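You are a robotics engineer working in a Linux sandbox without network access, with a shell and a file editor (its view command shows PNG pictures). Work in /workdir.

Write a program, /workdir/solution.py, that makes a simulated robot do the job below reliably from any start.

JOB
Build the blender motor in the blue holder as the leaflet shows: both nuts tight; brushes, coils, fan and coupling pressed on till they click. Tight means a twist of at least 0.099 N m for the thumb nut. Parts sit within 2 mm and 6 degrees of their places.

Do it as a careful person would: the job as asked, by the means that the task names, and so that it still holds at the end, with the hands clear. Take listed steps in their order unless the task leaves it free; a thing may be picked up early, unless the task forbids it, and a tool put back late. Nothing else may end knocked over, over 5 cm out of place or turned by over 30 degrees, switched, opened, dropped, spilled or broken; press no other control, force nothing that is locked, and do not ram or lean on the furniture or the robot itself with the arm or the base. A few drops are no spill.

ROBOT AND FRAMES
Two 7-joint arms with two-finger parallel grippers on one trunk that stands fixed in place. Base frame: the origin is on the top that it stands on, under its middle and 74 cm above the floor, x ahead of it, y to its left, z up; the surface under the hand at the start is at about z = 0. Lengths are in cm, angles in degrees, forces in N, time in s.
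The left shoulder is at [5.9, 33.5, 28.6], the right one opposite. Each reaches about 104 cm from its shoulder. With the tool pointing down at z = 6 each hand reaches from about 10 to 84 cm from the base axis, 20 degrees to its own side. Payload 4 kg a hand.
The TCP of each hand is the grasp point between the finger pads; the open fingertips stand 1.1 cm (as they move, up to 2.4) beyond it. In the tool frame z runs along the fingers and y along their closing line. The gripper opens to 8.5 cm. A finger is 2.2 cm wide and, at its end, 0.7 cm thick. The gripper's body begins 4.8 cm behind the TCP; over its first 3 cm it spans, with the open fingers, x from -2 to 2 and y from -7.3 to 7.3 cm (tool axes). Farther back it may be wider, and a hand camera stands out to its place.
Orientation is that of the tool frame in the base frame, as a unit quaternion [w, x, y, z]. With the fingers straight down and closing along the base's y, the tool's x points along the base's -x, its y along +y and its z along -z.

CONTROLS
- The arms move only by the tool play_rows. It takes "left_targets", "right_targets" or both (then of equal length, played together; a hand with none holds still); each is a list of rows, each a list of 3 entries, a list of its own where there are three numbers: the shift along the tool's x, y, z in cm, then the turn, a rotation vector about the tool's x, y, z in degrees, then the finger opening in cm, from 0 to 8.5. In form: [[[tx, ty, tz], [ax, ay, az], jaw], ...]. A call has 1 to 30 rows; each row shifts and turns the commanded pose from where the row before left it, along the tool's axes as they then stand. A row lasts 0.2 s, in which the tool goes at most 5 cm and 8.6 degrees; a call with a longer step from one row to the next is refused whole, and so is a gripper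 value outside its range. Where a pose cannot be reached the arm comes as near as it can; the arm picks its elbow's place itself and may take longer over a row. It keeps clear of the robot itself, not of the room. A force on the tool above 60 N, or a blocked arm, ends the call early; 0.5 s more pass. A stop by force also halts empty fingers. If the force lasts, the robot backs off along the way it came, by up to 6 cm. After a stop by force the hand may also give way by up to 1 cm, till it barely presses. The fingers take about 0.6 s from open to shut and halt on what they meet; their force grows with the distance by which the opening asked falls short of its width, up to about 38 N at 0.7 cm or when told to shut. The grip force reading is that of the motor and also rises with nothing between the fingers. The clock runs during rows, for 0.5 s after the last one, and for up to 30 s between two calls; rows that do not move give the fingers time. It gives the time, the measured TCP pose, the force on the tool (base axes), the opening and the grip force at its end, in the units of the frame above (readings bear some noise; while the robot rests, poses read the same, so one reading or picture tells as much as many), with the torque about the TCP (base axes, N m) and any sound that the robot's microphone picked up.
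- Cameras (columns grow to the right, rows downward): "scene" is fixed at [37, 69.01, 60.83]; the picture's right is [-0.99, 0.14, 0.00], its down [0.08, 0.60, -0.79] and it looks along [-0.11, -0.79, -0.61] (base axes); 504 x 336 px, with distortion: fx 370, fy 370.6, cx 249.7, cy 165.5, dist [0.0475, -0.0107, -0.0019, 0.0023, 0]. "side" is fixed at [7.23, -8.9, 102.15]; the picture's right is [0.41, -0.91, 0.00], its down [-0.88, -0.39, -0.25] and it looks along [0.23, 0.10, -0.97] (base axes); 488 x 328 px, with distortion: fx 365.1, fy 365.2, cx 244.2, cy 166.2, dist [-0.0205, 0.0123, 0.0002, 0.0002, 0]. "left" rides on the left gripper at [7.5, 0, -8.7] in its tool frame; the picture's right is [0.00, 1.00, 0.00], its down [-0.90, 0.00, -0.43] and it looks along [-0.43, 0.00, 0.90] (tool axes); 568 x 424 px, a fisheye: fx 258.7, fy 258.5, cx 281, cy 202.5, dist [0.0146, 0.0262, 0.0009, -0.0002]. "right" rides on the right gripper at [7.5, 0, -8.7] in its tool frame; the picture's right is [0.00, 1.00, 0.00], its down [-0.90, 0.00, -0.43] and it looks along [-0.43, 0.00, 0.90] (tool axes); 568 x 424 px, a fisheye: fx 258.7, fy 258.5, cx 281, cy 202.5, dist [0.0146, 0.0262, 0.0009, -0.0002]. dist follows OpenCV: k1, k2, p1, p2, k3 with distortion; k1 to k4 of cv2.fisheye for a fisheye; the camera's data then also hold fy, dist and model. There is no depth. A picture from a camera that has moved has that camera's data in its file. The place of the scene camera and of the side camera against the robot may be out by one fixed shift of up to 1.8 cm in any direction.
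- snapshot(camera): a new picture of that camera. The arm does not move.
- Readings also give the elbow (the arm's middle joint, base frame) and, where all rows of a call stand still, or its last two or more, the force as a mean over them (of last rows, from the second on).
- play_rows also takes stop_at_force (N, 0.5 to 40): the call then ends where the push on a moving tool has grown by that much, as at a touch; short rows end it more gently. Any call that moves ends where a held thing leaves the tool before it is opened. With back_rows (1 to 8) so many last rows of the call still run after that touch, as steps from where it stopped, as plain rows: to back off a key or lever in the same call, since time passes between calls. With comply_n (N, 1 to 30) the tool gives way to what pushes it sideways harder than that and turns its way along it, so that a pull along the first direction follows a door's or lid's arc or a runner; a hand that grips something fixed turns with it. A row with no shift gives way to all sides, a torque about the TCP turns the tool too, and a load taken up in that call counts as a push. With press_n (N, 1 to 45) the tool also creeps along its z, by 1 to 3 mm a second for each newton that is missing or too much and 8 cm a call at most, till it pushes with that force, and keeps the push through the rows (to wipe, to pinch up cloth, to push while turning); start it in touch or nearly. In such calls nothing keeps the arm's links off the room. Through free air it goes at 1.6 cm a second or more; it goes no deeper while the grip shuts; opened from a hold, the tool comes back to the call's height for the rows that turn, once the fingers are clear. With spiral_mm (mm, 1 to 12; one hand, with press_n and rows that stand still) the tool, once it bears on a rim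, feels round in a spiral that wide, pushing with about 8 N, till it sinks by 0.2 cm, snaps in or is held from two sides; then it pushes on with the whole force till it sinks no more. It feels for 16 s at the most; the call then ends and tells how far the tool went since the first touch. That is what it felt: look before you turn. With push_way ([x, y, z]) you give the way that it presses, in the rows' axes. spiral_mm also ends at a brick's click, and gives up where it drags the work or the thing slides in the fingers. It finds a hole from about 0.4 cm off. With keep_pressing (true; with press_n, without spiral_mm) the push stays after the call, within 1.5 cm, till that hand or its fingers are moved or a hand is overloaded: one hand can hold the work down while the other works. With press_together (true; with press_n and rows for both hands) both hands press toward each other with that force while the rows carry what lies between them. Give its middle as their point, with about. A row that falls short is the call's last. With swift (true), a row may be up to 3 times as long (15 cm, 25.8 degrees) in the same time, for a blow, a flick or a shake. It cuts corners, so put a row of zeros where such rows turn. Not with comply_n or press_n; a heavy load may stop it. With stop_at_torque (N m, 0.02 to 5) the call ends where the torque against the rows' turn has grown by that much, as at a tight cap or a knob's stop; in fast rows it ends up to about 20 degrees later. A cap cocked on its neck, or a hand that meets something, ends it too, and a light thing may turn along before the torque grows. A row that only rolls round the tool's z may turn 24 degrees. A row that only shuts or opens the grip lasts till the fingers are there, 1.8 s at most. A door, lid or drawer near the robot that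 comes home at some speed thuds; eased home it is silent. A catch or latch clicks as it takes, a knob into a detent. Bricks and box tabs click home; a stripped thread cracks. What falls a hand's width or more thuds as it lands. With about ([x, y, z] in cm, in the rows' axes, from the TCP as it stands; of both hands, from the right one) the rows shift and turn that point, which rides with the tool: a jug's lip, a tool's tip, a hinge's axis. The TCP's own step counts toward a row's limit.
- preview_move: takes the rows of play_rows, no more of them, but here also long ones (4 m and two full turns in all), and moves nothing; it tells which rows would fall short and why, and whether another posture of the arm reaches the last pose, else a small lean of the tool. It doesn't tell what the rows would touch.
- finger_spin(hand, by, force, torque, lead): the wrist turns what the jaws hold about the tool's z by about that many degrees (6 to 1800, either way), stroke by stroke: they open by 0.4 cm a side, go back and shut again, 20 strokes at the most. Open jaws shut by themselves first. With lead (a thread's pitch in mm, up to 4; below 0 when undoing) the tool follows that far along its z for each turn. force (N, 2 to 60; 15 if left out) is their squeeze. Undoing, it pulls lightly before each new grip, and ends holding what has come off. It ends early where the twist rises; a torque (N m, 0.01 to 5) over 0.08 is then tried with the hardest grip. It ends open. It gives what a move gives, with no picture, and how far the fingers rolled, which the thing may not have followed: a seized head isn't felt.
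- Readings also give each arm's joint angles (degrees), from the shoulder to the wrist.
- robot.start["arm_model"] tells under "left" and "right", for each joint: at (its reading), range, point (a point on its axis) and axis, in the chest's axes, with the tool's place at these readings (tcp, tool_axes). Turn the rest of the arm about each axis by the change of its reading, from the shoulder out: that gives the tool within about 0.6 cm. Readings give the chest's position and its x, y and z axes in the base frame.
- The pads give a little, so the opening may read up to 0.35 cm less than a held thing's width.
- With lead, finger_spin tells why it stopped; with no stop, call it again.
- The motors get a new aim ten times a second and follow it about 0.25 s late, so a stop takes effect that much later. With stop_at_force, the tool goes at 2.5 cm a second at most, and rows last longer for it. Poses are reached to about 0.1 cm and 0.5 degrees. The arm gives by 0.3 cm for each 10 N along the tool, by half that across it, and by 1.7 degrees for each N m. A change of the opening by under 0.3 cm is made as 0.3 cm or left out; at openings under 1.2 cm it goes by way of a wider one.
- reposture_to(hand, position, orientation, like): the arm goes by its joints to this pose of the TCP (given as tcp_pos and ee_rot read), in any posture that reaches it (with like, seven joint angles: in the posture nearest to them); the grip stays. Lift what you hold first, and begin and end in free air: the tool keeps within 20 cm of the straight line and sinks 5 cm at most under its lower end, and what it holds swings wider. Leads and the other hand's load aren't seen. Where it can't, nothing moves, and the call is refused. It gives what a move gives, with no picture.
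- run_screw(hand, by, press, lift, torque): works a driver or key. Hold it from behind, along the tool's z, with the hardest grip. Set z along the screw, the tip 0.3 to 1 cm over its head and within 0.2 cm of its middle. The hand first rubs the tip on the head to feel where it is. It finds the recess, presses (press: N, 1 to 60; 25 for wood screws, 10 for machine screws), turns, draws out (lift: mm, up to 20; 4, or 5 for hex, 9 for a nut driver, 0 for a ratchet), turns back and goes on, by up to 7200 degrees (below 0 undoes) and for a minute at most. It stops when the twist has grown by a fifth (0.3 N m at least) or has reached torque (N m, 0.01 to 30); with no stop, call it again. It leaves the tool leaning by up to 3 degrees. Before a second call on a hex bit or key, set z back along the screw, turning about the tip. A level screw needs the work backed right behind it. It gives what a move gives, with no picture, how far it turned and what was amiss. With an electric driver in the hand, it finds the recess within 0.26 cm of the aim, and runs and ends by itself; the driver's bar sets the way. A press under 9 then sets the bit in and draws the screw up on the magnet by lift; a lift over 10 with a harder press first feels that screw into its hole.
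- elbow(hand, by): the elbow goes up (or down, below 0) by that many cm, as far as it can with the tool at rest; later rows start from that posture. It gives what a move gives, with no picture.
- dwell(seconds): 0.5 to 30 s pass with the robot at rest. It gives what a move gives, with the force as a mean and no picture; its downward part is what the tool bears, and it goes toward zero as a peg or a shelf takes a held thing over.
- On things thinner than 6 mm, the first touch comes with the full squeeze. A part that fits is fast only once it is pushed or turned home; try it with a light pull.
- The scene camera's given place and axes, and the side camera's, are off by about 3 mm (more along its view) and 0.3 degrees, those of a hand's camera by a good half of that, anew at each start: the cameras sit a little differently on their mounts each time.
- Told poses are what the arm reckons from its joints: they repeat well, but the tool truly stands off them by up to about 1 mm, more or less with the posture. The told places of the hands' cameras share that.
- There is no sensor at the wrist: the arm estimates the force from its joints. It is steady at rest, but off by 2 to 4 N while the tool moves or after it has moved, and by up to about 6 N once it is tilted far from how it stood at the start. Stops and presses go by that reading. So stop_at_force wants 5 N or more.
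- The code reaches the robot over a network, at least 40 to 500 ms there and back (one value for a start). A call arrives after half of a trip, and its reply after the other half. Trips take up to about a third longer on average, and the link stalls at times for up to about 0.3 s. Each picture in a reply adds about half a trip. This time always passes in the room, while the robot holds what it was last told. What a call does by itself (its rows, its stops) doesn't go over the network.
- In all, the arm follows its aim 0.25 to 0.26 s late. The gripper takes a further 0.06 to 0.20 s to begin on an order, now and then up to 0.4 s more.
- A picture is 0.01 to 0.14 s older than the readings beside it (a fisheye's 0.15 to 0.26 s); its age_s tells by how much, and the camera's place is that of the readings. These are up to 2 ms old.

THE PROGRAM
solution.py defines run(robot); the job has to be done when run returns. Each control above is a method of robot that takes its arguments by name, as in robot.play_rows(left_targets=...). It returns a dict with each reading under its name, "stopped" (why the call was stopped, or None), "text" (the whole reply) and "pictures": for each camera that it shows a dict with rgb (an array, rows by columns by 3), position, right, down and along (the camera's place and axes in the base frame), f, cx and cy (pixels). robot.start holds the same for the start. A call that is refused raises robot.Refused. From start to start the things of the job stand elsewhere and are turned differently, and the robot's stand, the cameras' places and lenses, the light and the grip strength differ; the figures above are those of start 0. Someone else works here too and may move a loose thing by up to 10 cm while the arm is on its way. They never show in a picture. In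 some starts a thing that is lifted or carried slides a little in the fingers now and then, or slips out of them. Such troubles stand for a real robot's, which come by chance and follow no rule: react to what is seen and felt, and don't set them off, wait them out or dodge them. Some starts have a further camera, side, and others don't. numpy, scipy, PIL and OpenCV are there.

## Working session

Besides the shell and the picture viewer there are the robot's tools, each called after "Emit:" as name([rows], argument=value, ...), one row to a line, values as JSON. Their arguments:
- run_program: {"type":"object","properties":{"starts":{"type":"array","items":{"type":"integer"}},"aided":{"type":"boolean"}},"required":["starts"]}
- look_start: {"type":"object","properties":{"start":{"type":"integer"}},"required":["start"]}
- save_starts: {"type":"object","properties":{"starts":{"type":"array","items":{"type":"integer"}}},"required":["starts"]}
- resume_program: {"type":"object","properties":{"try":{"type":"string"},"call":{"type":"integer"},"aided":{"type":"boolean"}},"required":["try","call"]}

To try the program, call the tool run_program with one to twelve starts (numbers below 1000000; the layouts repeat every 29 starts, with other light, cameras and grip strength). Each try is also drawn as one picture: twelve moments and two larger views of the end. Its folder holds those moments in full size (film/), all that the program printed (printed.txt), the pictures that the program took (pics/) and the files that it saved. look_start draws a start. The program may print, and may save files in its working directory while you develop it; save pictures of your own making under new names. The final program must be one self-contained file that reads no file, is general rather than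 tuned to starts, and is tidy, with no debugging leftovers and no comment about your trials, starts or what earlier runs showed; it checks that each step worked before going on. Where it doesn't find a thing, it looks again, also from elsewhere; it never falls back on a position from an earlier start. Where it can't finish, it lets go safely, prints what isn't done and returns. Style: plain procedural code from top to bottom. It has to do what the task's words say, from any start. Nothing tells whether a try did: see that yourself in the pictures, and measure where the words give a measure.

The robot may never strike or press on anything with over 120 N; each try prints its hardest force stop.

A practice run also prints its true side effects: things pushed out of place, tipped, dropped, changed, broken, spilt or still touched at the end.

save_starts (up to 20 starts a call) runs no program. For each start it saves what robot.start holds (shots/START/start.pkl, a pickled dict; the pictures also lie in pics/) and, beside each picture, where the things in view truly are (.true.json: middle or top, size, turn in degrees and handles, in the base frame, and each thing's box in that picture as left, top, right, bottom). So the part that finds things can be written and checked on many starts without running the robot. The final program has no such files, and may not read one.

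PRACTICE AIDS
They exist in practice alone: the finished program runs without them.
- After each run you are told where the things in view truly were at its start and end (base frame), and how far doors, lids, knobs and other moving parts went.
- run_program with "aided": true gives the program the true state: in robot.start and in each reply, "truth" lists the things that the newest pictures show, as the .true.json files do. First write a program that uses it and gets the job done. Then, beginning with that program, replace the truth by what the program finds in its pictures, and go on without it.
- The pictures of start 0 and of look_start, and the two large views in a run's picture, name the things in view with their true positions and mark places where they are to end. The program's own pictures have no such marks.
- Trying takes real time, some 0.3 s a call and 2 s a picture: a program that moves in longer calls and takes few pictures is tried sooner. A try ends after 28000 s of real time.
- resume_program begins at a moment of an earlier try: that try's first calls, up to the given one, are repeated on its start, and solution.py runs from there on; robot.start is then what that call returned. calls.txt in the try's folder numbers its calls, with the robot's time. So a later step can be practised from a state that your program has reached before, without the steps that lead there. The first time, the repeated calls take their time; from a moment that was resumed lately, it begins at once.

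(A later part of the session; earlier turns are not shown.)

```bash
cd /workdir/dev; cat m8_look.py; cat m3_parts.py
```

```text
# ---------------------------------------------------------------- looking for things

# Two sets of stations from which to survey the bench: ahead, aside, height, and the tool's tilt and turn.
STATIONS = [[(20, 22, 36, 0, 0), (36, 14, 36, 0, 0), (54, 22, 36, 0, 0), (70, 14, 36, 25, 0)],
            [(20, 38, 34, 0, 90), (24, 12, 30, 0, 180), (44, 34, 32, 0, 90), (44, 4, 30, 0, 180),
             (64, 30, 32, 15, 90), (72, 6, 30, 30, 0)]]


def survey(stations):
    """Views of the whole bench, first the left hand's and then the right hand's."""
    views = []
    for hand in HANDS:
        set_jaw(hand, 8.5)
        for ahead, aside, height, tilt, yaw in stations:
            with suppress(Trouble):
                travel(hand, [shift(ahead, aside * SIDE[hand], height) @ turn(Y, -tilt) @ turn(Z, 180 - yaw * SIDE[hand]) @ DOWN])
            views.append(look(hand))
    return views


def refit(thing, views, slack, reach=8):
    """Corrects a thing's pose if its edges show in the views. Returns whether they do."""
    pose, quality = fit(thing['shape'], thing['pose'], views, slack, standing(thing), reach)
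    if quality < 0.52:
        farther, match = fit(thing['shape'], thing['pose'], views, 2.5 * np.array(slack), standing(thing), 2 * reach)
        log('   wider', thing['kind'], quality, match, (farther - pose)[:3, 3])  #dbg
        if match > max(quality + 0.08, 0.48):
            pose, quality = farther, match
    log('fit', thing['kind'], [v['id'] for v in views], pose[:3, 3], 'moved', (pose - thing['pose'])[:3, 3], rotation_between(thing['pose'], pose), 'q', quality)  #dbg
    if not shows(thing, pose, quality, views):
        return False
    thing['pose'] = pose
    for part in world['things'] if thing['kind'] == 'holder' else ():
        if 'place' in part:
            part['pose'] = pose @ part['place']
    return True


def usual_slack(part):
    return [0.15, 0.15, 0, 0, 0, 4] if np.abs(part['pose'][2, :3]).max() > 0.999 else [0.15] * 3 + [3] * 3


def find_fixtures(views):
    """Finds the leaflet, the trays, the stand and the holder, and the parts that stand in them."""
    for kind in CONTENTS:
        pose, quality = find_fixture(kind, views)
        if quality < SEEN:
            views += survey(STATIONS[1])
            pose, quality = find_fixture(kind, views)
        if quality < 0.8 * SEEN:
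            raise Stuck('the %s was not found' % kind)
        world[kind] = new_thing(kind, pose)
        world['things'].append(world[kind])
        if kind == 'leaflet':
            foot = pose @ inverse(LEANING)
            for view in views:
                view['unblocked'] = unblocked(view, [world[kind]])
            world['things'].append(new_thing('backdrop', frame(foot[:3, 3]) @ turn(Z, 90 * round(heading(foot[:3, 0]) / 90))))
    for kind, contents in CONTENTS.items():
        for name, *place in contents:
            part = new_thing(name, world[kind]['pose'] @ shift(*place))
            world['things' if refit(part, views, [0.35, 0.35, 0, 0, 0, 2 * (name in TWO_FOLD)], 6) else 'lost'].append(part)


def vantage(spot, depths):
    """A hand, and three poses of it from which its camera sees a spot closely and from different sides."""
    options, things = [], standing()
    for hand, depth, yaw, tilt in product(HANDS, depths, range(0, 360, 30), (0, 20, -20, 35)):
        poses = [frame(spot) @ turn(Z, yaw) @ turn(Y, tilt) @ DOWN @ frame(-world['mount'][hand][:3, 3] - depth * np.array(way))
                 for way in ((-0.4, 0.5, 1), (0.15, 0, 1.1), (-0.4, -0.5, 1))]
        strain, joints = best_posture(hand, poses)
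        options.append((strain + 0.4 * depth + 0.05 * abs(tilt), hand, poses, joints))
    best = 99, None, []
    for cost, hand, poses, joints in sorted(options, key=lambda option: option[0]):
        if cost >= best[0]:
            break
        cost += 4 * sum(hidden(spot[None] + 0.5 * Z, (pose @ world['mount'][hand])[:3, 3], things)[0] for pose in poses)
        if cost < best[0] and all(clearance(hand_at(pose, 8.5), things) > 1.2 and arm_clearance(hand, angles) > 1
                                  for pose, angles in zip(poses, joints)):
            best = cost, hand, poses
    log('vantage', spot, best[:2])  #dbg
    return best[1:]


def views_of(spot, depths=(15, 20, 26, 33)):
    """Views of a spot from different sides, as far as a hand gets there."""
    (hand, poses), views = vantage(spot, depths), []
    for index in range(len(poses)):
        with suppress(Trouble):
            set_jaw(hand, 8.5)
            travel(hand, poses[index:])
            views.append(look(hand))
    for thing in standing():
        if thing['kind'] not in BULKY and 'place' not in thing and gap_to(thing, spot) < 3:
            refit(thing, views, [0.15, 0.15, 0, 0, 0, 0.5], 6)
    return views


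def two_views(hand):
    """Views from a little to the side, if there is room, and from where the tool stands."""
    here, views = world['aim'][hand], []
    for back, side in product((0, 3, 6, 9), (4, -4)):
        behind, aside = here @ shift(z=-back), here @ shift(0, side, -back)
        if best_posture(hand, [here, aside])[0] < np.inf and line_is_clear(hand, behind, aside, 0.5, 0.5):
            way = [behind] if back else []
            for pose in way + [aside]:
                glide(hand, pose)
            views.append(look(hand))
            for pose in way + [here]:
                glide(hand, pose)
            break
    return views + [look(hand)]


def all_in_place(views, *but):
    """Whether the loose parts that should show well in the views do. Those that don't are forgotten."""
    gone = []
    for part in loose(*but):
        skin = apply(part['pose'], part['shape']['skin'][::9])
        near = [view for view in views if distance(view['pose'], part['pose']) < 30 and in_picture(view, middle(part))
                and hidden(skin, view['pose'][:3, 3], standing(part) + view['hand']).mean() < 0.4]
        if near and not refit(part, near, usual_slack(part), 5):
            gone.append(part)
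    for part in gone:
        forget(part)
    return not gone


def missing():
    """The kinds of which a part is not accounted for."""
    return list(Counter(step[0] for step in STEPS) - Counter(thing['kind'] for thing in world['things']))


def inspect(spot, views, guess=None):
    """Notes the missing part that close views show at a spot, if they show one."""
    log_inspect(missing(), spot, views)  #dbg
    part = recognise(missing(), spot, views, guess) if views else None
    log('inspect', spot, part and (part['kind'], middle(part), part['pose'][2, :3], np.array(part['dbg'])))  #dbg
    if part is not None:
        world['things'].append(part)


def follow_up(views, centre=0 * Z, radius=np.inf):
    """Inspects the spots round a centre where the views show something like a missing part, but none twice."""
    for kind in missing() if views else ():
        for spot in [spot for spot in likely_spots(kind, views) if np.linalg.norm(spot - centre) < radius][:7]:
            if kind in missing() and all(np.linalg.norm((spot - other)[:2]) > 1.2 for other in world['inspected']):
                world['inspected'].append(spot)
                inspect(spot, views_of(spot))


def search_near():
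    """Looks for each lost part where it was last seen, and round there."""
    while world['lost']:
        part = world['lost'].pop()
        spot = middle({**part, 'pose': part['goal']} if over_goal(part) else part)
        if not over_goal(part) and clearance(part, standing()) > 0.5:
            spot[2] = floor_height(spot, standing()) + 1
        if part['kind'] in missing():
            inspect(spot, views_of(spot), part)
        if part['kind'] in missing():
            follow_up(views_of(spot, (28, 33)), spot, 16)


def search_bench(kind):
    """Looks all over the bench for a missing part: first at new spots only, and then at all."""
    for _ in range(2):
        for stations in STATIONS:
            follow_up(survey(stations))
            if kind not in missing():
                return
        world['inspected'] = []


STUD = 2.25         # the studs stand this far either side of the motor's axis, along its x
SLOT = 1.85         # the brushes' slots, along its y
SOCKET = 2.15       # the coils' holes, along its y


def bore(radius, x=0.0, y=0.0, bottom=-1.0):
    return disc(radius, bottom, 20, HOLE, x, y)


def tray(material):
    """A tray with walls that lean outward."""
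    prisms = box(10.98, 10.41, 0, 0.4, material)
    for out, half, bottom, top, sharp in ((11.0, 0.25, 0.3, 1.5, False), (11.17, 0.36, 1.5, 1.62, True)):
        prisms += both(box(half, out - 0.57 + half, bottom, top, material, x=out, sharp=sharp)
                       + box(out + half, half, bottom, top, material, y=out - 0.57, sharp=sharp))
    return prisms


SHAPES = {
    'holder': make_shape(box(6.12, 3.76, 0, 0.6, STEEL) + box(4.57, 3.77, 0, 1.1, BLUE, radius=0.3)
                         + disc(2.39, 0.7, 1.1, STEEL) + both(disc(0.63, 0.7, 1.1, STEEL, STUD))
                         + disc(1.38, 1.0, 1.65, STEEL, sharp=False)
                         + disc(1.09, 1.1, 9, HOLE, sharp=False) + disc(0.5, 0.7, 9, HOLE, sharp=False)
                         + both(disc(0.24, 1.0, 9.0, IRON, STUD) + disc(0.255, 9.0, 9.75, WHITE, STUD)), 0.15),
    'stand': make_shape(box(10.44, 2.2, 0, 1.9, CREAM, radius=0.25) + bore(0.43, bottom=0.7)
                        + sum((box(0.28, 0.43, 1.2, 9, HOLE, -x) + bore(0.27, x, bottom=1.2) for x in (4.77, 8.75)), []), 0.2),
    'blue tray': make_shape(tray(SKY), 0.4),
    'white tray': make_shape(tray(WHITE) + disc(1.92, 0.3, 1.1, STEEL, 5, -4.75, sharp=False), 0.4),
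    'tray floor': make_shape(box(9.8, 9.2, 0, 0.4, WHITE), 0.8),
    'leaflet': make_shape(box(21, 14.85, -0.4, 0, CREAM), 0.8),
    'backdrop': make_shape(box(110, 40, 0, 26, WHITE, y=63) + box(110, 35, 0, 42, WHITE, y=68), 3.0),
    'trunk': make_shape(disc(4.8, 0, 4.2, WHITE) + disc(3.0, 4, 12, DARK) + box(9.8, 2.6, 7.4, 10.1, DARK, -1.2, radius=2)
                        + box(6, 2, 10, 45, DARK, -4, radius=2)
                        + disc(5.2, 0, 34, WHITE, 6, 33) + disc(5.2, 0, 34, WHITE, 6, -33), 0.8),
    'bearing': make_shape(disc(1.05, 0, 0.75, STEEL) + disc(0.9, 0, 0.75, RED) + disc(0.6, 0, 0.75, STEEL) + bore(0.43)),
    'long spacer': make_shape(disc(0.57, 0, 2.0, DARK) + bore(0.28)),
    'short spacer': make_shape(disc(0.56, 0, 1.0, WHITE) + bore(0.28)),
    'stator': make_shape(disc(2.8, 0.8, 3.4, IRON) + both(box(3, 1, -1, 9, HOLE, y=3.31) + bore(0.28, STUD)) + bore(1.51)
                         + both(box(1.15, 0.35, 0, 4.2, COPPER, y=1.92, radius=0.2, sharp=False))),
    'rotor': make_shape(disc(0.4, 0, 9.85, STEEL) + disc(0.29, 9, 12, STEEL) + disc(1.2, 1.6, 5.9, COPPER, sharp=False)
                        + disc(1.43, 2.4, 5.12, IRON) + disc(0.79, 5.9, 7.68, BRASS)),
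    'plate': make_shape(disc(2.85, 0, 0.4, BROWN) + bore(0.97) + both(bore(0.28, STUD) + box(0.28, 0.43, -1, 9, HOLE, y=SLOT))),
    'brush': make_shape(box(0.255, 0.4, 0, 0.6, DARK) + box(0.6, 0.8, 0.5, 0.83, DARK) + box(0.6, 0.73, 0.83, 1.58, BRASS)
                        + both(box(0.3, 0.06, 0.9, 1.45, DARK, y=0.78, sharp=False))),
    'bridge': make_shape(both(disc(0.64, 0, 1.9, STEEL, STUD)) + box(STUD, 0.64, 1.4, 1.9, STEEL) + box(0.8, 2.8, 1.4, 1.9, STEEL)
                         + disc(1.6, 1.4, 1.9, STEEL) + disc(1.38, 1.4, 2.3, STEEL, sharp=False)
                         + disc(1.09, 1.9, 9, HOLE, sharp=False) + bore(0.48) + both(bore(0.28, STUD) + bore(0.27, y=SOCKET))),
    'nut': make_shape(disc(0.45, 0, 0.4, BRASS, sharp=False) + disc(0.66, 0.3, 1.4, BRASS) + bore(0.25)),
    'coil': make_shape(disc(0.25, 0.03, 0.6, DARK) + disc(0.61, 0.49, 0.79, DARK) + disc(0.61, 1.84, 2.08, DARK)
                       + disc(0.6, 0.79, 1.84, COPPER)),
    'fan': make_shape(disc(2.2, 0, 0.1, DARK) + disc(0.68, 0, 1.0, DARK) + bore(0.32)
                      + sum((box(2.2, 0.05, 0, 0.98, DARK, yaw=yaw) for yaw in range(0, 180, 30)), [])),
    'coupling': make_shape(disc(1.0, 0, 1.05, ORANGE) + disc(0.85, 0.5, 1.83, ORANGE, sharp=False) + disc(0.32, -1, 1.0, HOLE)),
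}

# What stands in each fixture, and where.
BLUE_ROWS = {-6.15: ('bearing', 'long spacer', 'short spacer'), 0: ('bearing', 'long spacer', 'short spacer'),
             6.15: ('nut', 'nut', 'coupling')}
CONTENTS = {
    'leaflet': [],
    'blue tray': [(kind, x, y, 0.4) for y, kinds in BLUE_ROWS.items() for x, kind in zip((-6.45, 0, 6.45), kinds)],
    'white tray': [('stator', -5, -4.75, 0.4), ('plate', 5, -4.75, 1.1), ('bridge', -5, 4.75, 0.4), ('fan', 5, 4.75, 0.4)],
    'stand': [('rotor', 0, 0, 0.7)],
    'holder': [],
}
# The leaflet's steps: each part, its place in the holder's frame, and how far above that it is let go or begins to bind.
STEPS = [
    ('bearing', (0, 0, 1.1), 0.4),
    ('long spacer', (STUD, 0, 1.1), 0.6), ('long spacer', (-STUD, 0, 1.1), 0.6),
    ('stator', (0, 0, 2.3), 0),
    ('short spacer', (STUD, 0, 5.7), 0), ('short spacer', (-STUD, 0, 5.7), 0),
    ('rotor', (0, 0, 0.8), 0),
    ('plate', (0, 0, 6.7), 0),
    ('brush', (0, SLOT, 6.6), 0.05), ('brush', (0, -SLOT, 6.6), 0.05),
    ('bridge', (0, 0, 7.1), 0),
    ('bearing', (0, 0, 9.0), 0.2),
    ('nut', (STUD, 0, 9.0), 0.5), ('nut', (-STUD, 0, 9.0), 0.5),
    ('coil', (0, SOCKET, 8.5), 0.05), ('coil', (0, -SOCKET, 8.5), 0.05),
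    ('fan', (0, 0, 10.88), 0.2),
    ('coupling', (0, 0, 11.9), 0.55),
]
CLICKING = ('brush', 'coil', 'fan', 'coupling')
BROAD = ('stator', 'plate', 'bridge', 'fan')       # the parts on which another can lie
TWO_FOLD = ('stator', 'plate', 'brush', 'bridge')
EITHER_WAY_UP = ('bearing', 'long spacer', 'short spacer', 'stator', 'plate')
# The ways in which a part can lie.
ATTITUDES = {kind: [np.eye(4), turn(Y, 90), turn(X, 90), turn(X, 180)] for kind, _, _ in STEPS}
ATTITUDES['bridge'] = [np.eye(4), turn(X, 33), turn(X, 180), turn(Y, 90) @ turn(Z, 37), turn(Y, 90) @ turn(Z, -37)]
# The turns about its middle that change a part's look only a little.
LOOK_ALIKES = {'plate': [turn(Z, yaw) for yaw in range(12, 180, 12)], 'nut': [turn(X, 180), shift(z=0.3) @ turn(X, 180)]}
BULKY = ('trunk', 'leaflet', 'backdrop')
LEANING = shift(z=0.5) @ turn(X, 60) @ shift(y=14.85)       # the leaflet, from the middle of its lower edge

# The gripper is drawn in the plane in which its fingers move: the shape's x, y, z are the tool's y, z, x.
GRIPPER_AXES = frame(axes=np.array([Y, Z, X]).T)


def fingertips(width):
    """How far the fingertips stand beyond the TCP when they are this wide open."""
    return np.sqrt(5.85 ** 2 - (width / 2 - 0.5) ** 2) - 3.43


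def link(a, b, half_width, half_depth):
    (x, y), span = np.add(a, b) / 2, np.subtract(b, a)
    return box(np.hypot(*span) / 2 + half_width, half_width, -half_depth, half_depth, DARK, x, y, heading(span), half_width)


@lru_cache(None)
def gripper(width):
    """The shape of the hand when it is this wide open."""
    face, tip = width / 2, fingertips(width)
    bend = np.arcsin((face - 0.5) / 5.85)
    elbow = np.array([3.06, -8.4]) + 3.2 * np.array([np.cos(0.6 - bend), np.sin(0.6 - bend)])
    prisms = []
    for side in np.array([[1, 1], [-1, 1]]):
        inner, outer = side * [face + 0.85, tip - 4.45], side * [face + 2.56, tip - 5.1]
        for half, short in ((1.1, 0.3), (0.97, 0.1), (0.78, 0)):
            prisms += box(0.34, 1.75, -half, half, WHITE, side[0] * (face + 0.34), tip - short - 1.75)
        prisms += box(0.32, 2.0, -0.72, 0.72, DARK, side[0] * (face + 1.0), tip - 2.6)
        prisms += link(inner, outer, 0.65, 1.4) + link(side * [1.27, -7.75], inner, 0.62, 1.95)
        prisms += link(outer, side * elbow, 0.65, 1.4)
    for half, front, back, low, high in ((3.6, -4.8, -8, -1.6, 1.6), (6.6, -6.5, -9.8, -2, 2), (3.9, -7.8, -14, -3.8, 3.8),
                                         (2.0, -8.3, -12.3, -6.1, 10.1), (4.6, -13.8, -18.5, -4.6, 8.4)):
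        prisms += box(half, (front - back) / 2, low, high, DARK, y=(front + back) / 2, radius=0.5)
    return make_shape(prisms, 0.3)


def pads(width):
    """The finger pads in detail, as the hand's camera sees them: the shape's x, y, z are the tool's z, x, y."""
    prisms, tip = [], fingertips(width)
    for side in (1, -1):
        rubber, backing, knuckle = np.sort(side * (width / 2 + np.array([(0, 0.165), (0.165, 0.65), (0.3, 2.5)])))
        for layer, material in ((rubber, DARK), (backing, WHITE)):
            prisms += box(1.0, 1.1, *layer, material, tip - 1.0, radius=0.5) + box(1.2, 1.1, *layer, material, tip - 2.54)
        prisms += box(1.5, 1.05, *knuckle, DARK, tip - 5.0, -0.3, sharp=False)
    return make_shape(prisms)
```

```bash
cd /workdir/dev; grep -n "=== step coil\|DROP\|TROUBLE\|pressed\|click" ../runs/039_start345/log.txt | cut -c1-200 | tail -40; cat ../runs/039_start345/printed.txt | tail -10
```

```text
564:TROUBLE the short spacer is not where it was
718:DROP rotor [20.   -4.97 14.33]
722:TROUBLE the rotor slipped out
1648:=== step coil 0 call 1047
1693:=== step coil 1 call 1078
1742:=== step coil 2 call 1114
1879:pressed [ 0.05  0.2  -0.09] 1
1884:=== step coil 3 call 1204
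1885:=== step coil 0 call 1204
1934:=== step coil 1 call 1242
1972:pressed [ 0.02 -0.04 -0.07] 1
1977:=== step coil 2 call 1272
2035:pressed [0.05 0.   0.01] 1
2061:DROP coupling [ 32.88 -26.76  15.26]
2065:TROUBLE the coupling slipped out
2132:pressed [ 0.02 -0.06 -0.01] 1
Trying again, because the short spacer is not where it was.
Trying again, because the rotor slipped out.
Trying again, because the coupling slipped out.
The motor is built.
```

```bash
cd /workdir/dev; cat m5_arm.py
```

```text
# ---------------------------------------------------------------- the arms' geometry

HANDS = ('left', 'right')
OTHER = {'left': 'right', 'right': 'left'}
SIDE = {'left': 1, 'right': -1}
SIGNS = {'left': np.array([-1, 1, 1, 1, 1, 1, 1]), 'right': np.array([1, 1, -1, 1, -1, 1, -1])}
LOWEST, HIGHEST = np.array([-175, 2, -175, 2, -175, 2, -175]), np.array([175, 126, 175, 145, 175, 117, 175])
UPPER_ARM, FOREARM, HAND = 42.08, 31.44, 30.95
SWIVELS = np.arange(-65, 66, 10)
READY = np.array([0, 15, 0, 55, 0, 100, 0])         # the hand high over the bench
PARKED = np.array([-75, 15, 0, 55, 0, 100, 0])      # the same, turned aside
DOWN = turn(Y, 180)

# What the program knows:
#   robot, reading      the robot and its last reply
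#   things              everything whose pose is known; the fixtures are also kept under their own names
#   lost, inspected     the parts that are not where they were, and the spots that have been looked at closely
#   errand, failed      the hand and pose last made for, and those where something went wrong
#   clicks              how many were heard since the last grip or push
#   aim, jaw            for each hand, the pose and the opening last asked for
#   mount, held         for each hand, its camera's pose on the tool and the part that it holds
world = {}


class Trouble(Exception):
    """Something did not work, but may at another try."""


class Stuck(Exception):
    """The job cannot go on."""


def shoulder(hand):
    return np.array([6, 33 * SIDE[hand], 28.58])


def euler_zyz(axes):
    return np.degrees([np.arctan2(axes[:, 1, 2], axes[:, 0, 2]), np.arccos(np.clip(axes[:, 2, 2], -1, 1)),
                       np.arctan2(axes[:, 2, 1], -axes[:, 2, 0])]).T


def postures(hand, pose):
    """Joint angles that reach the pose, one set for each swivel of the elbow. Shoulder and wrist always bend the same way."""
    to_wrist = pose[:3, 3] - HAND * pose[:3, 2] - shoulder(hand)
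    span, line = np.linalg.norm(to_wrist), unit(to_wrist)
    if not 25.3 < span < 72.6:
        return None
    up, swivels = unit(Z - line[2] * line), np.radians(SWIVELS)[:, None]
    along = (span ** 2 + UPPER_ARM ** 2 - FOREARM ** 2) / (2 * span)
    elbows = along * line + np.sqrt(UPPER_ARM ** 2 - along ** 2) * (np.cos(swivels) * up + np.sin(swivels) * np.cross(line, up))
    upper, fore = unit(elbows), unit(to_wrist - elbows)
    hinge = unit(np.cross(upper, fore))
    first = euler_zyz(np.stack([np.cross(hinge, upper), hinge, upper], 2))
    last = euler_zyz(np.stack([np.cross(hinge, fore), hinge, fore], 1) @ pose[:3, :3] * [-1, -1, 1])
    return np.column_stack([first, np.degrees(np.arccos((upper * fore).sum(1))), last]) * SIGNS[hand]


def best_posture(hand, poses):
    """The strain of the easiest posture that passes through all the poses, and its joint angles at each; or infinity and None."""
    options = [postures(hand, pose) for pose in poses]
    if any(option is None for option in options):
        return np.inf, None
    options = np.array(options)
    margin = np.minimum(options - LOWEST, HIGHEST - options)
    strain = ((np.maximum(30 - margin, 0) / 20) ** 2).sum(2) + ((options[..., [0, 2, 4, 6]] / [170, 170, 140, 300]) ** 2).sum(2)
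    strain = strain.max(0) + (SWIVELS / 50) ** 2
    strain[(margin.min((0, 2)) < 3) | (np.abs(np.diff(options, axis=0)) > 60).any((0, 2))] = np.inf
    return strain.min(), options[:, strain.argmin()] if strain.min() < np.inf else None


def arm_at(hand, joints):
    """The elbow, the wrist and the tool's pose at these joint angles."""
    joints = joints * SIGNS[hand]
    upper = Rotation.from_euler('ZYZ', joints[:3], degrees=True).as_matrix()
    fore = upper @ turn(Y, joints[3])[:3, :3]
    axes = fore @ Rotation.from_euler('ZYZ', joints[4:], degrees=True).as_matrix() * [-1, -1, 1]
    elbow = shoulder(hand) + UPPER_ARM * upper[:, 2]
    wrist = elbow + FOREARM * fore[:, 2]
    return elbow, wrist, frame(wrist + HAND * axes[:, 2], axes)


# ---------------------------------------------------------------- keeping clear

def new_thing(kind, pose):
    return {'kind': kind, 'shape': SHAPES[kind], 'pose': pose}


def hand_at(pose, width):
    return {'shape': gripper(round(width, 1)), 'pose': pose @ GRIPPER_AXES}


def standing(*but):
    """The things that are not in a hand."""
    left_out = list(but) + list(world['held'].values())
    return [thing for thing in world['things'] if not any(thing is other for other in left_out)]


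def loose(*but):
    """The parts that are neither in a hand nor in the motor."""
    return [thing for thing in standing(*but) if thing['kind'] in GRIPS and 'place' not in thing]


def forget(part):
    """Notes that a part is no longer where it was."""
    log('forget', part['kind'], middle(part))  #dbg
    world['things'] = [thing for thing in world['things'] if thing is not part]
    world['lost'].append(part)
    world['inspected'] = [spot for spot in world['inspected'] if np.linalg.norm(spot - middle(part)) > 3]


def gap_to(thing, points):
    """Signed distance of base-frame points from a thing."""
    return gap(thing['shape'], apply(inverse(thing['pose']), points))


def lowest(body):
    return (body['shape']['skin'] @ body['pose'][2, :3]).min() + body['pose'][2, 3]


def separation(one, other):
    return gap_to(other, apply(one['pose'], one['shape']['skin'])).min()


def clearance(body, things, enough=1.5):
    """How far a body is from the bench and the things, as far as that is under enough."""
    least = min(enough, lowest(body))
    for thing in things:
        if gap_to(body, middle(thing)) < thing['shape']['reach'] + least:
            for one, other in ((body, thing), (thing, body)):
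                points = apply(inverse(other['pose']) @ one['pose'], one['shape']['skin'])
                points = points[(np.abs(points - other['shape']['middle']) < other['shape']['half'] + max(least, 0)).all(1)]
                least = gap(other['shape'], points).min(initial=least)
        if least < -0.3:
            break
    return least


def arm_clearance(hand, joints):
    """How far the arm is from the bench, from what stands on it and from the other arm, once that is parked."""
    elbow, wrist, pose = arm_at(hand, joints)
    upper = np.linspace(shoulder(hand), elbow, 12)[2:] - 1.5 * Z
    points = np.concatenate([upper, np.linspace(elbow, wrist, 8), np.linspace(wrist, apply(pose, -18 * Z), 4)])
    gaps = [gap_to(thing, points[len(upper):] if thing['kind'] == 'trunk' else points).min()
            for thing in standing() if thing['kind'] in BULKY]
    other = np.linspace(shoulder(OTHER[hand]), arm_at(OTHER[hand], PARKED)[0], 12)
    return min(gaps + [points[:, 2].min() - 3, np.linalg.norm(points[:, None] - other, axis=2).min() - 6]) - 5


def carried_clearance(hand, pose, enough):
    """The clearance of the hand and its load at a pose."""
    least, load = clearance(hand_at(pose, opening(hand)), standing(), enough), world['held'][hand]
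    return least if load is None else clearance({'shape': load['shape'], 'pose': pose @ load['in hand']}, standing(), least)


# ---------------------------------------------------------------- moving

def tool(hand):
    reading = world['reading']
    return frame(reading[hand + '_tcp_pos'], Rotation.from_quat(np.roll(reading[hand + '_ee_rot'], -1)).as_matrix())


def opening(hand):
    return min(max(world['reading'][hand + '_gripper_width'], 0.0), 8.5)


def act(control, **arguments):
    """Calls one of the robot's controls, and keeps track of what the hands hold."""
    reply = world['reading'] = getattr(world['robot'], control)(**arguments)
    log_act(control, arguments, reply)  #dbg
    world['clicks'] += sum(str(reply.get('heard')).count(sound) for sound in ('snap', 'click'))
    for hand, load in world['held'].items():
        if load is not None:
            load['pose'] = tool(hand) @ load['in hand']
            if opening(hand) < load['width'] - 0.55:
                world['held'][hand], world['aim'][hand] = None, tool(hand)
                forget(load)
                set_jaw(hand, load['wide'])
                raise Trouble('the %s slipped out' % load['kind'])
    return reply


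def play(hand, steps, **options):
    """Plays rows of shift and turn with the opening last asked for."""
    rows = [[list(map(float, move)), list(map(float, spin)), float(world['jaw'][hand])] for move, spin in steps]
    return act('play_rows', **{hand + '_targets': rows}, **options)


def still(count):
    return [((0, 0, 0), (0, 0, 0))] * count


def set_jaw(hand, width):
    world['jaw'][hand] = min(width, 8.5)
    play(hand, still(2))


def glide(hand, goal, step=2.5, **options):
    """Moves the tool to goal in a straight line. Returns whether it got there without a stop."""
    start, touching = world['aim'][hand], 'leant' in world['reading']['text']
    way, spin = goal[:3, 3] - start[:3, 3], rotation_between(start, goal)
    count = int(max(np.linalg.norm(way) / step, np.linalg.norm(spin) / 7)) + 1
    steps = [(way @ (start @ turn(spin, k / count))[:3, :3] / count, spin / count) for k in range(count)] + still(1)
    stopped = any(play(hand, steps[first:first + 30], **options)['stopped'] for first in range(0, len(steps), 30))
    arrived = not stopped and distance(tool(hand), goal) < 0.5 and np.linalg.norm(rotation_between(tool(hand), goal)) < 3
    world['aim'][hand] = goal if arrived else tool(hand)
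    if 'leant' in world['reading']['text'] and not touching:
        glide(hand, start)
        raise Trouble('the %s arm touched something' % hand)
    return arrived


def swing(hand, joints, goal):
    """Takes the arm straight to the joint angles of a goal, in stages. Returns whether it got there."""
    start = np.array(world['reading'][hand + '_joint angles'])
    stages = np.linspace(start, joints, int(np.abs(joints - start).max() / 50) + 2)[1:]
    for like, pose in zip(stages, [arm_at(hand, stage)[2] for stage in stages[:-1]] + [goal]):
        quaternion = np.roll(Rotation.from_matrix(pose[:3, :3]).as_quat(), 1).tolist()
        try:
            reply = act('reposture_to', hand=hand, position=pose[:3, 3].tolist(), orientation=quaternion, like=like.tolist())
        except world['robot'].Refused:
            log('refused', start, like, joints)  #dbg
            return False
        astray = reply['stopped'] or distance(tool(hand), pose) > 0.5
        world['aim'][hand] = tool(hand) if astray else pose
        if astray:
            return False
    return True


def raised(hand, pose, height, way=Z):
    """The pose lifted along a way to a height, and drawn toward the middle of the arm's range if it is out of reach there."""
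    lifted = frame(way / way[2] * max(height - pose[2, 3], 0)) @ pose
    outward = (lifted[:3, 3] - HAND * lifted[:3, 2] - shoulder(hand)) * [1, 1, 0]
    inward = unit(outward) * (1 if np.linalg.norm(outward) < 35 else -1)
    options = [frame(inward * amount) @ lifted for amount in range(0, 30, 2)]
    return min(options, key=lambda option: min(best_posture(hand, [option])[0], 99) + 0.3 * distance(option, lifted))


def line_is_clear(hand, start, goal, margin, at_first):
    """Whether the hand and its load keep a margin along a line. It may grow to that from a smaller one."""
    way, count = goal[:3, 3] - start[:3, 3], int(distance(start, goal) / 0.7)
    return all(carried_clearance(hand, frame(way * k / count) @ start, margin + 0.1) > min(margin, at_first + 0.04 * k)
               for k in range(1, count + 1))


def way_up(hand, pose, height):
    """A pose at a height to which the hand has a clear, straight way from this pose, or None."""
    for at_first in (0.2, carried_clearance(hand, pose, 0.3) - 0.2):
        for way in (Z, Z - 2 * pose[:3, 2], Z + 0.6 * X, Z + 0.6 * Y, Z - 0.6 * Y, Z - 0.6 * X):
            lifted = raised(hand, pose, height, way)
            if line_is_clear(hand, pose, lifted, 0.2, at_first):
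                return lifted
    return None


def draw_back(hand, way, least):
    """Moves the tool along a way, by least or more, till the hand and its load are well clear of everything."""
    poses = [frame(way * length) @ world['aim'][hand] for length in np.arange(least, 14)]
    goal, at_first = poses[0], clearance(hand_at(world['aim'][hand], opening(hand)), standing(), 0)
    for pose in poses:
        if clearance(hand_at(pose, opening(hand)), standing()) < at_first - 0.2:
            break
        if carried_clearance(hand, pose, 0.7) > 0.6:
            goal = pose
            break
    if not glide(hand, goal, 1.5):
        log('draw_back short', (goal - tool(hand))[:3, 3])  #dbg
        glide(hand, goal, 1.5)


def swing_is_clear(hand, start, goal):
    """Whether the arm can go straight from one set of joint angles to another with room to spare."""
    return all(arm_clearance(hand, joints) > 1 and carried_clearance(hand, arm_at(hand, joints)[2], 2.5) > 2
               for joints in np.linspace(start, goal, int(np.abs(goal - start).max() / 4) + 3))


def cross_bench(hand, poses):
    """Takes the tool over everything to the first pose, in a posture that also suits the others."""
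    for height in (0, 9, 14, 20, 28, 36, 44, 52):
        here, there = way_up(hand, world['aim'][hand], height), way_up(hand, poses[0], height)
        if here is None or there is None:
            continue
        now, nearby = np.array(world['reading'][hand + '_joint angles']), postures(hand, here)
        if nearby is not None and height:
            now = nearby[np.abs(nearby - now).max(1).argmin()]
        _, joints = best_posture(hand, [there] + poses)
        if joints is None:
            _, joints = best_posture(hand, [there])
        if joints is not None and swing_is_clear(hand, now, joints[0]):
            if distance(here, world['aim'][hand]) > 0.1:
                glide(hand, here, 4.0)
            if swing(hand, joints[0], there) and (distance(there, poses[0]) < 0.1 or glide(hand, poses[0], 4.0)):
                return
    raise Trouble('the %s hand found no way' % hand)


def parked(hand):
    return distance(tool(hand), arm_at(hand, PARKED)[2]) < 3


def park(hand):
    if not parked(hand):
        cross_bench(hand, [arm_at(hand, READY)[2]])
        swing(hand, PARKED, arm_at(hand, PARKED)[2])


def travel(hand, poses):
    """Gets the other arm out of the way and takes this one's tool to the first pose."""
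    world['errand'] = hand, poses[-1]
    park(OTHER[hand])
    if parked(hand):
        swing(hand, READY, arm_at(hand, READY)[2])
    cross_bench(hand, poses)


# ---------------------------------------------------------------- looking

def look(hand):
    """A view from the hand's camera."""
    reply = world['robot'].snapshot(camera=hand)
    LAST_TRUTH[0] = reply.get('truth', [])  #dbg
    picture = reply['pictures'][hand]
    view = {'image': picture['rgb'].astype(np.float32) / 255, 'pose': tool(hand) @ world['mount'][hand],
            'focal': np.array([picture['f'], picture['fy']]), 'centre': np.array([picture['cx'], picture['cy']]),
            'dist': picture['dist'], 'tool': tool(hand), 'opening': opening(hand), 'hand': [hand_at(tool(hand), opening(hand))]}
    view['unblocked'] = unblocked(view, [thing for thing in standing() if thing['kind'] == 'leaflet'])
    log_view(hand, view)  #dbg
    return view


def calibrate(hand, views):
    """Finds from the finger pads in its pictures how far the camera sits off its told place, and puts the views right."""
    offsets = []
    for view in views:
        told, bare = view['tool'] @ inverse(GRIPPER_AXES), {**view, 'hand': []}
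        trials = [fit(pads(view['opening']), frame(depth * view['pose'][:3, 2]) @ told, [bare], [0.14] * 3 + [0] * 3, reach=12)
                  for depth in (-0.3, 0, 0.3)]
        seen, _ = max(trials, key=lambda trial: trial[1])
        offsets.append((told - seen)[:3, 3] @ view['tool'][:3, :3])
        log('calibrate', hand, offsets[-1], _)  #dbg
    world['mount'][hand] = frame(np.median(offsets, 0)) @ world['mount'][hand]
    for view in views:
        view['pose'] = view['tool'] @ world['mount'][hand]
```

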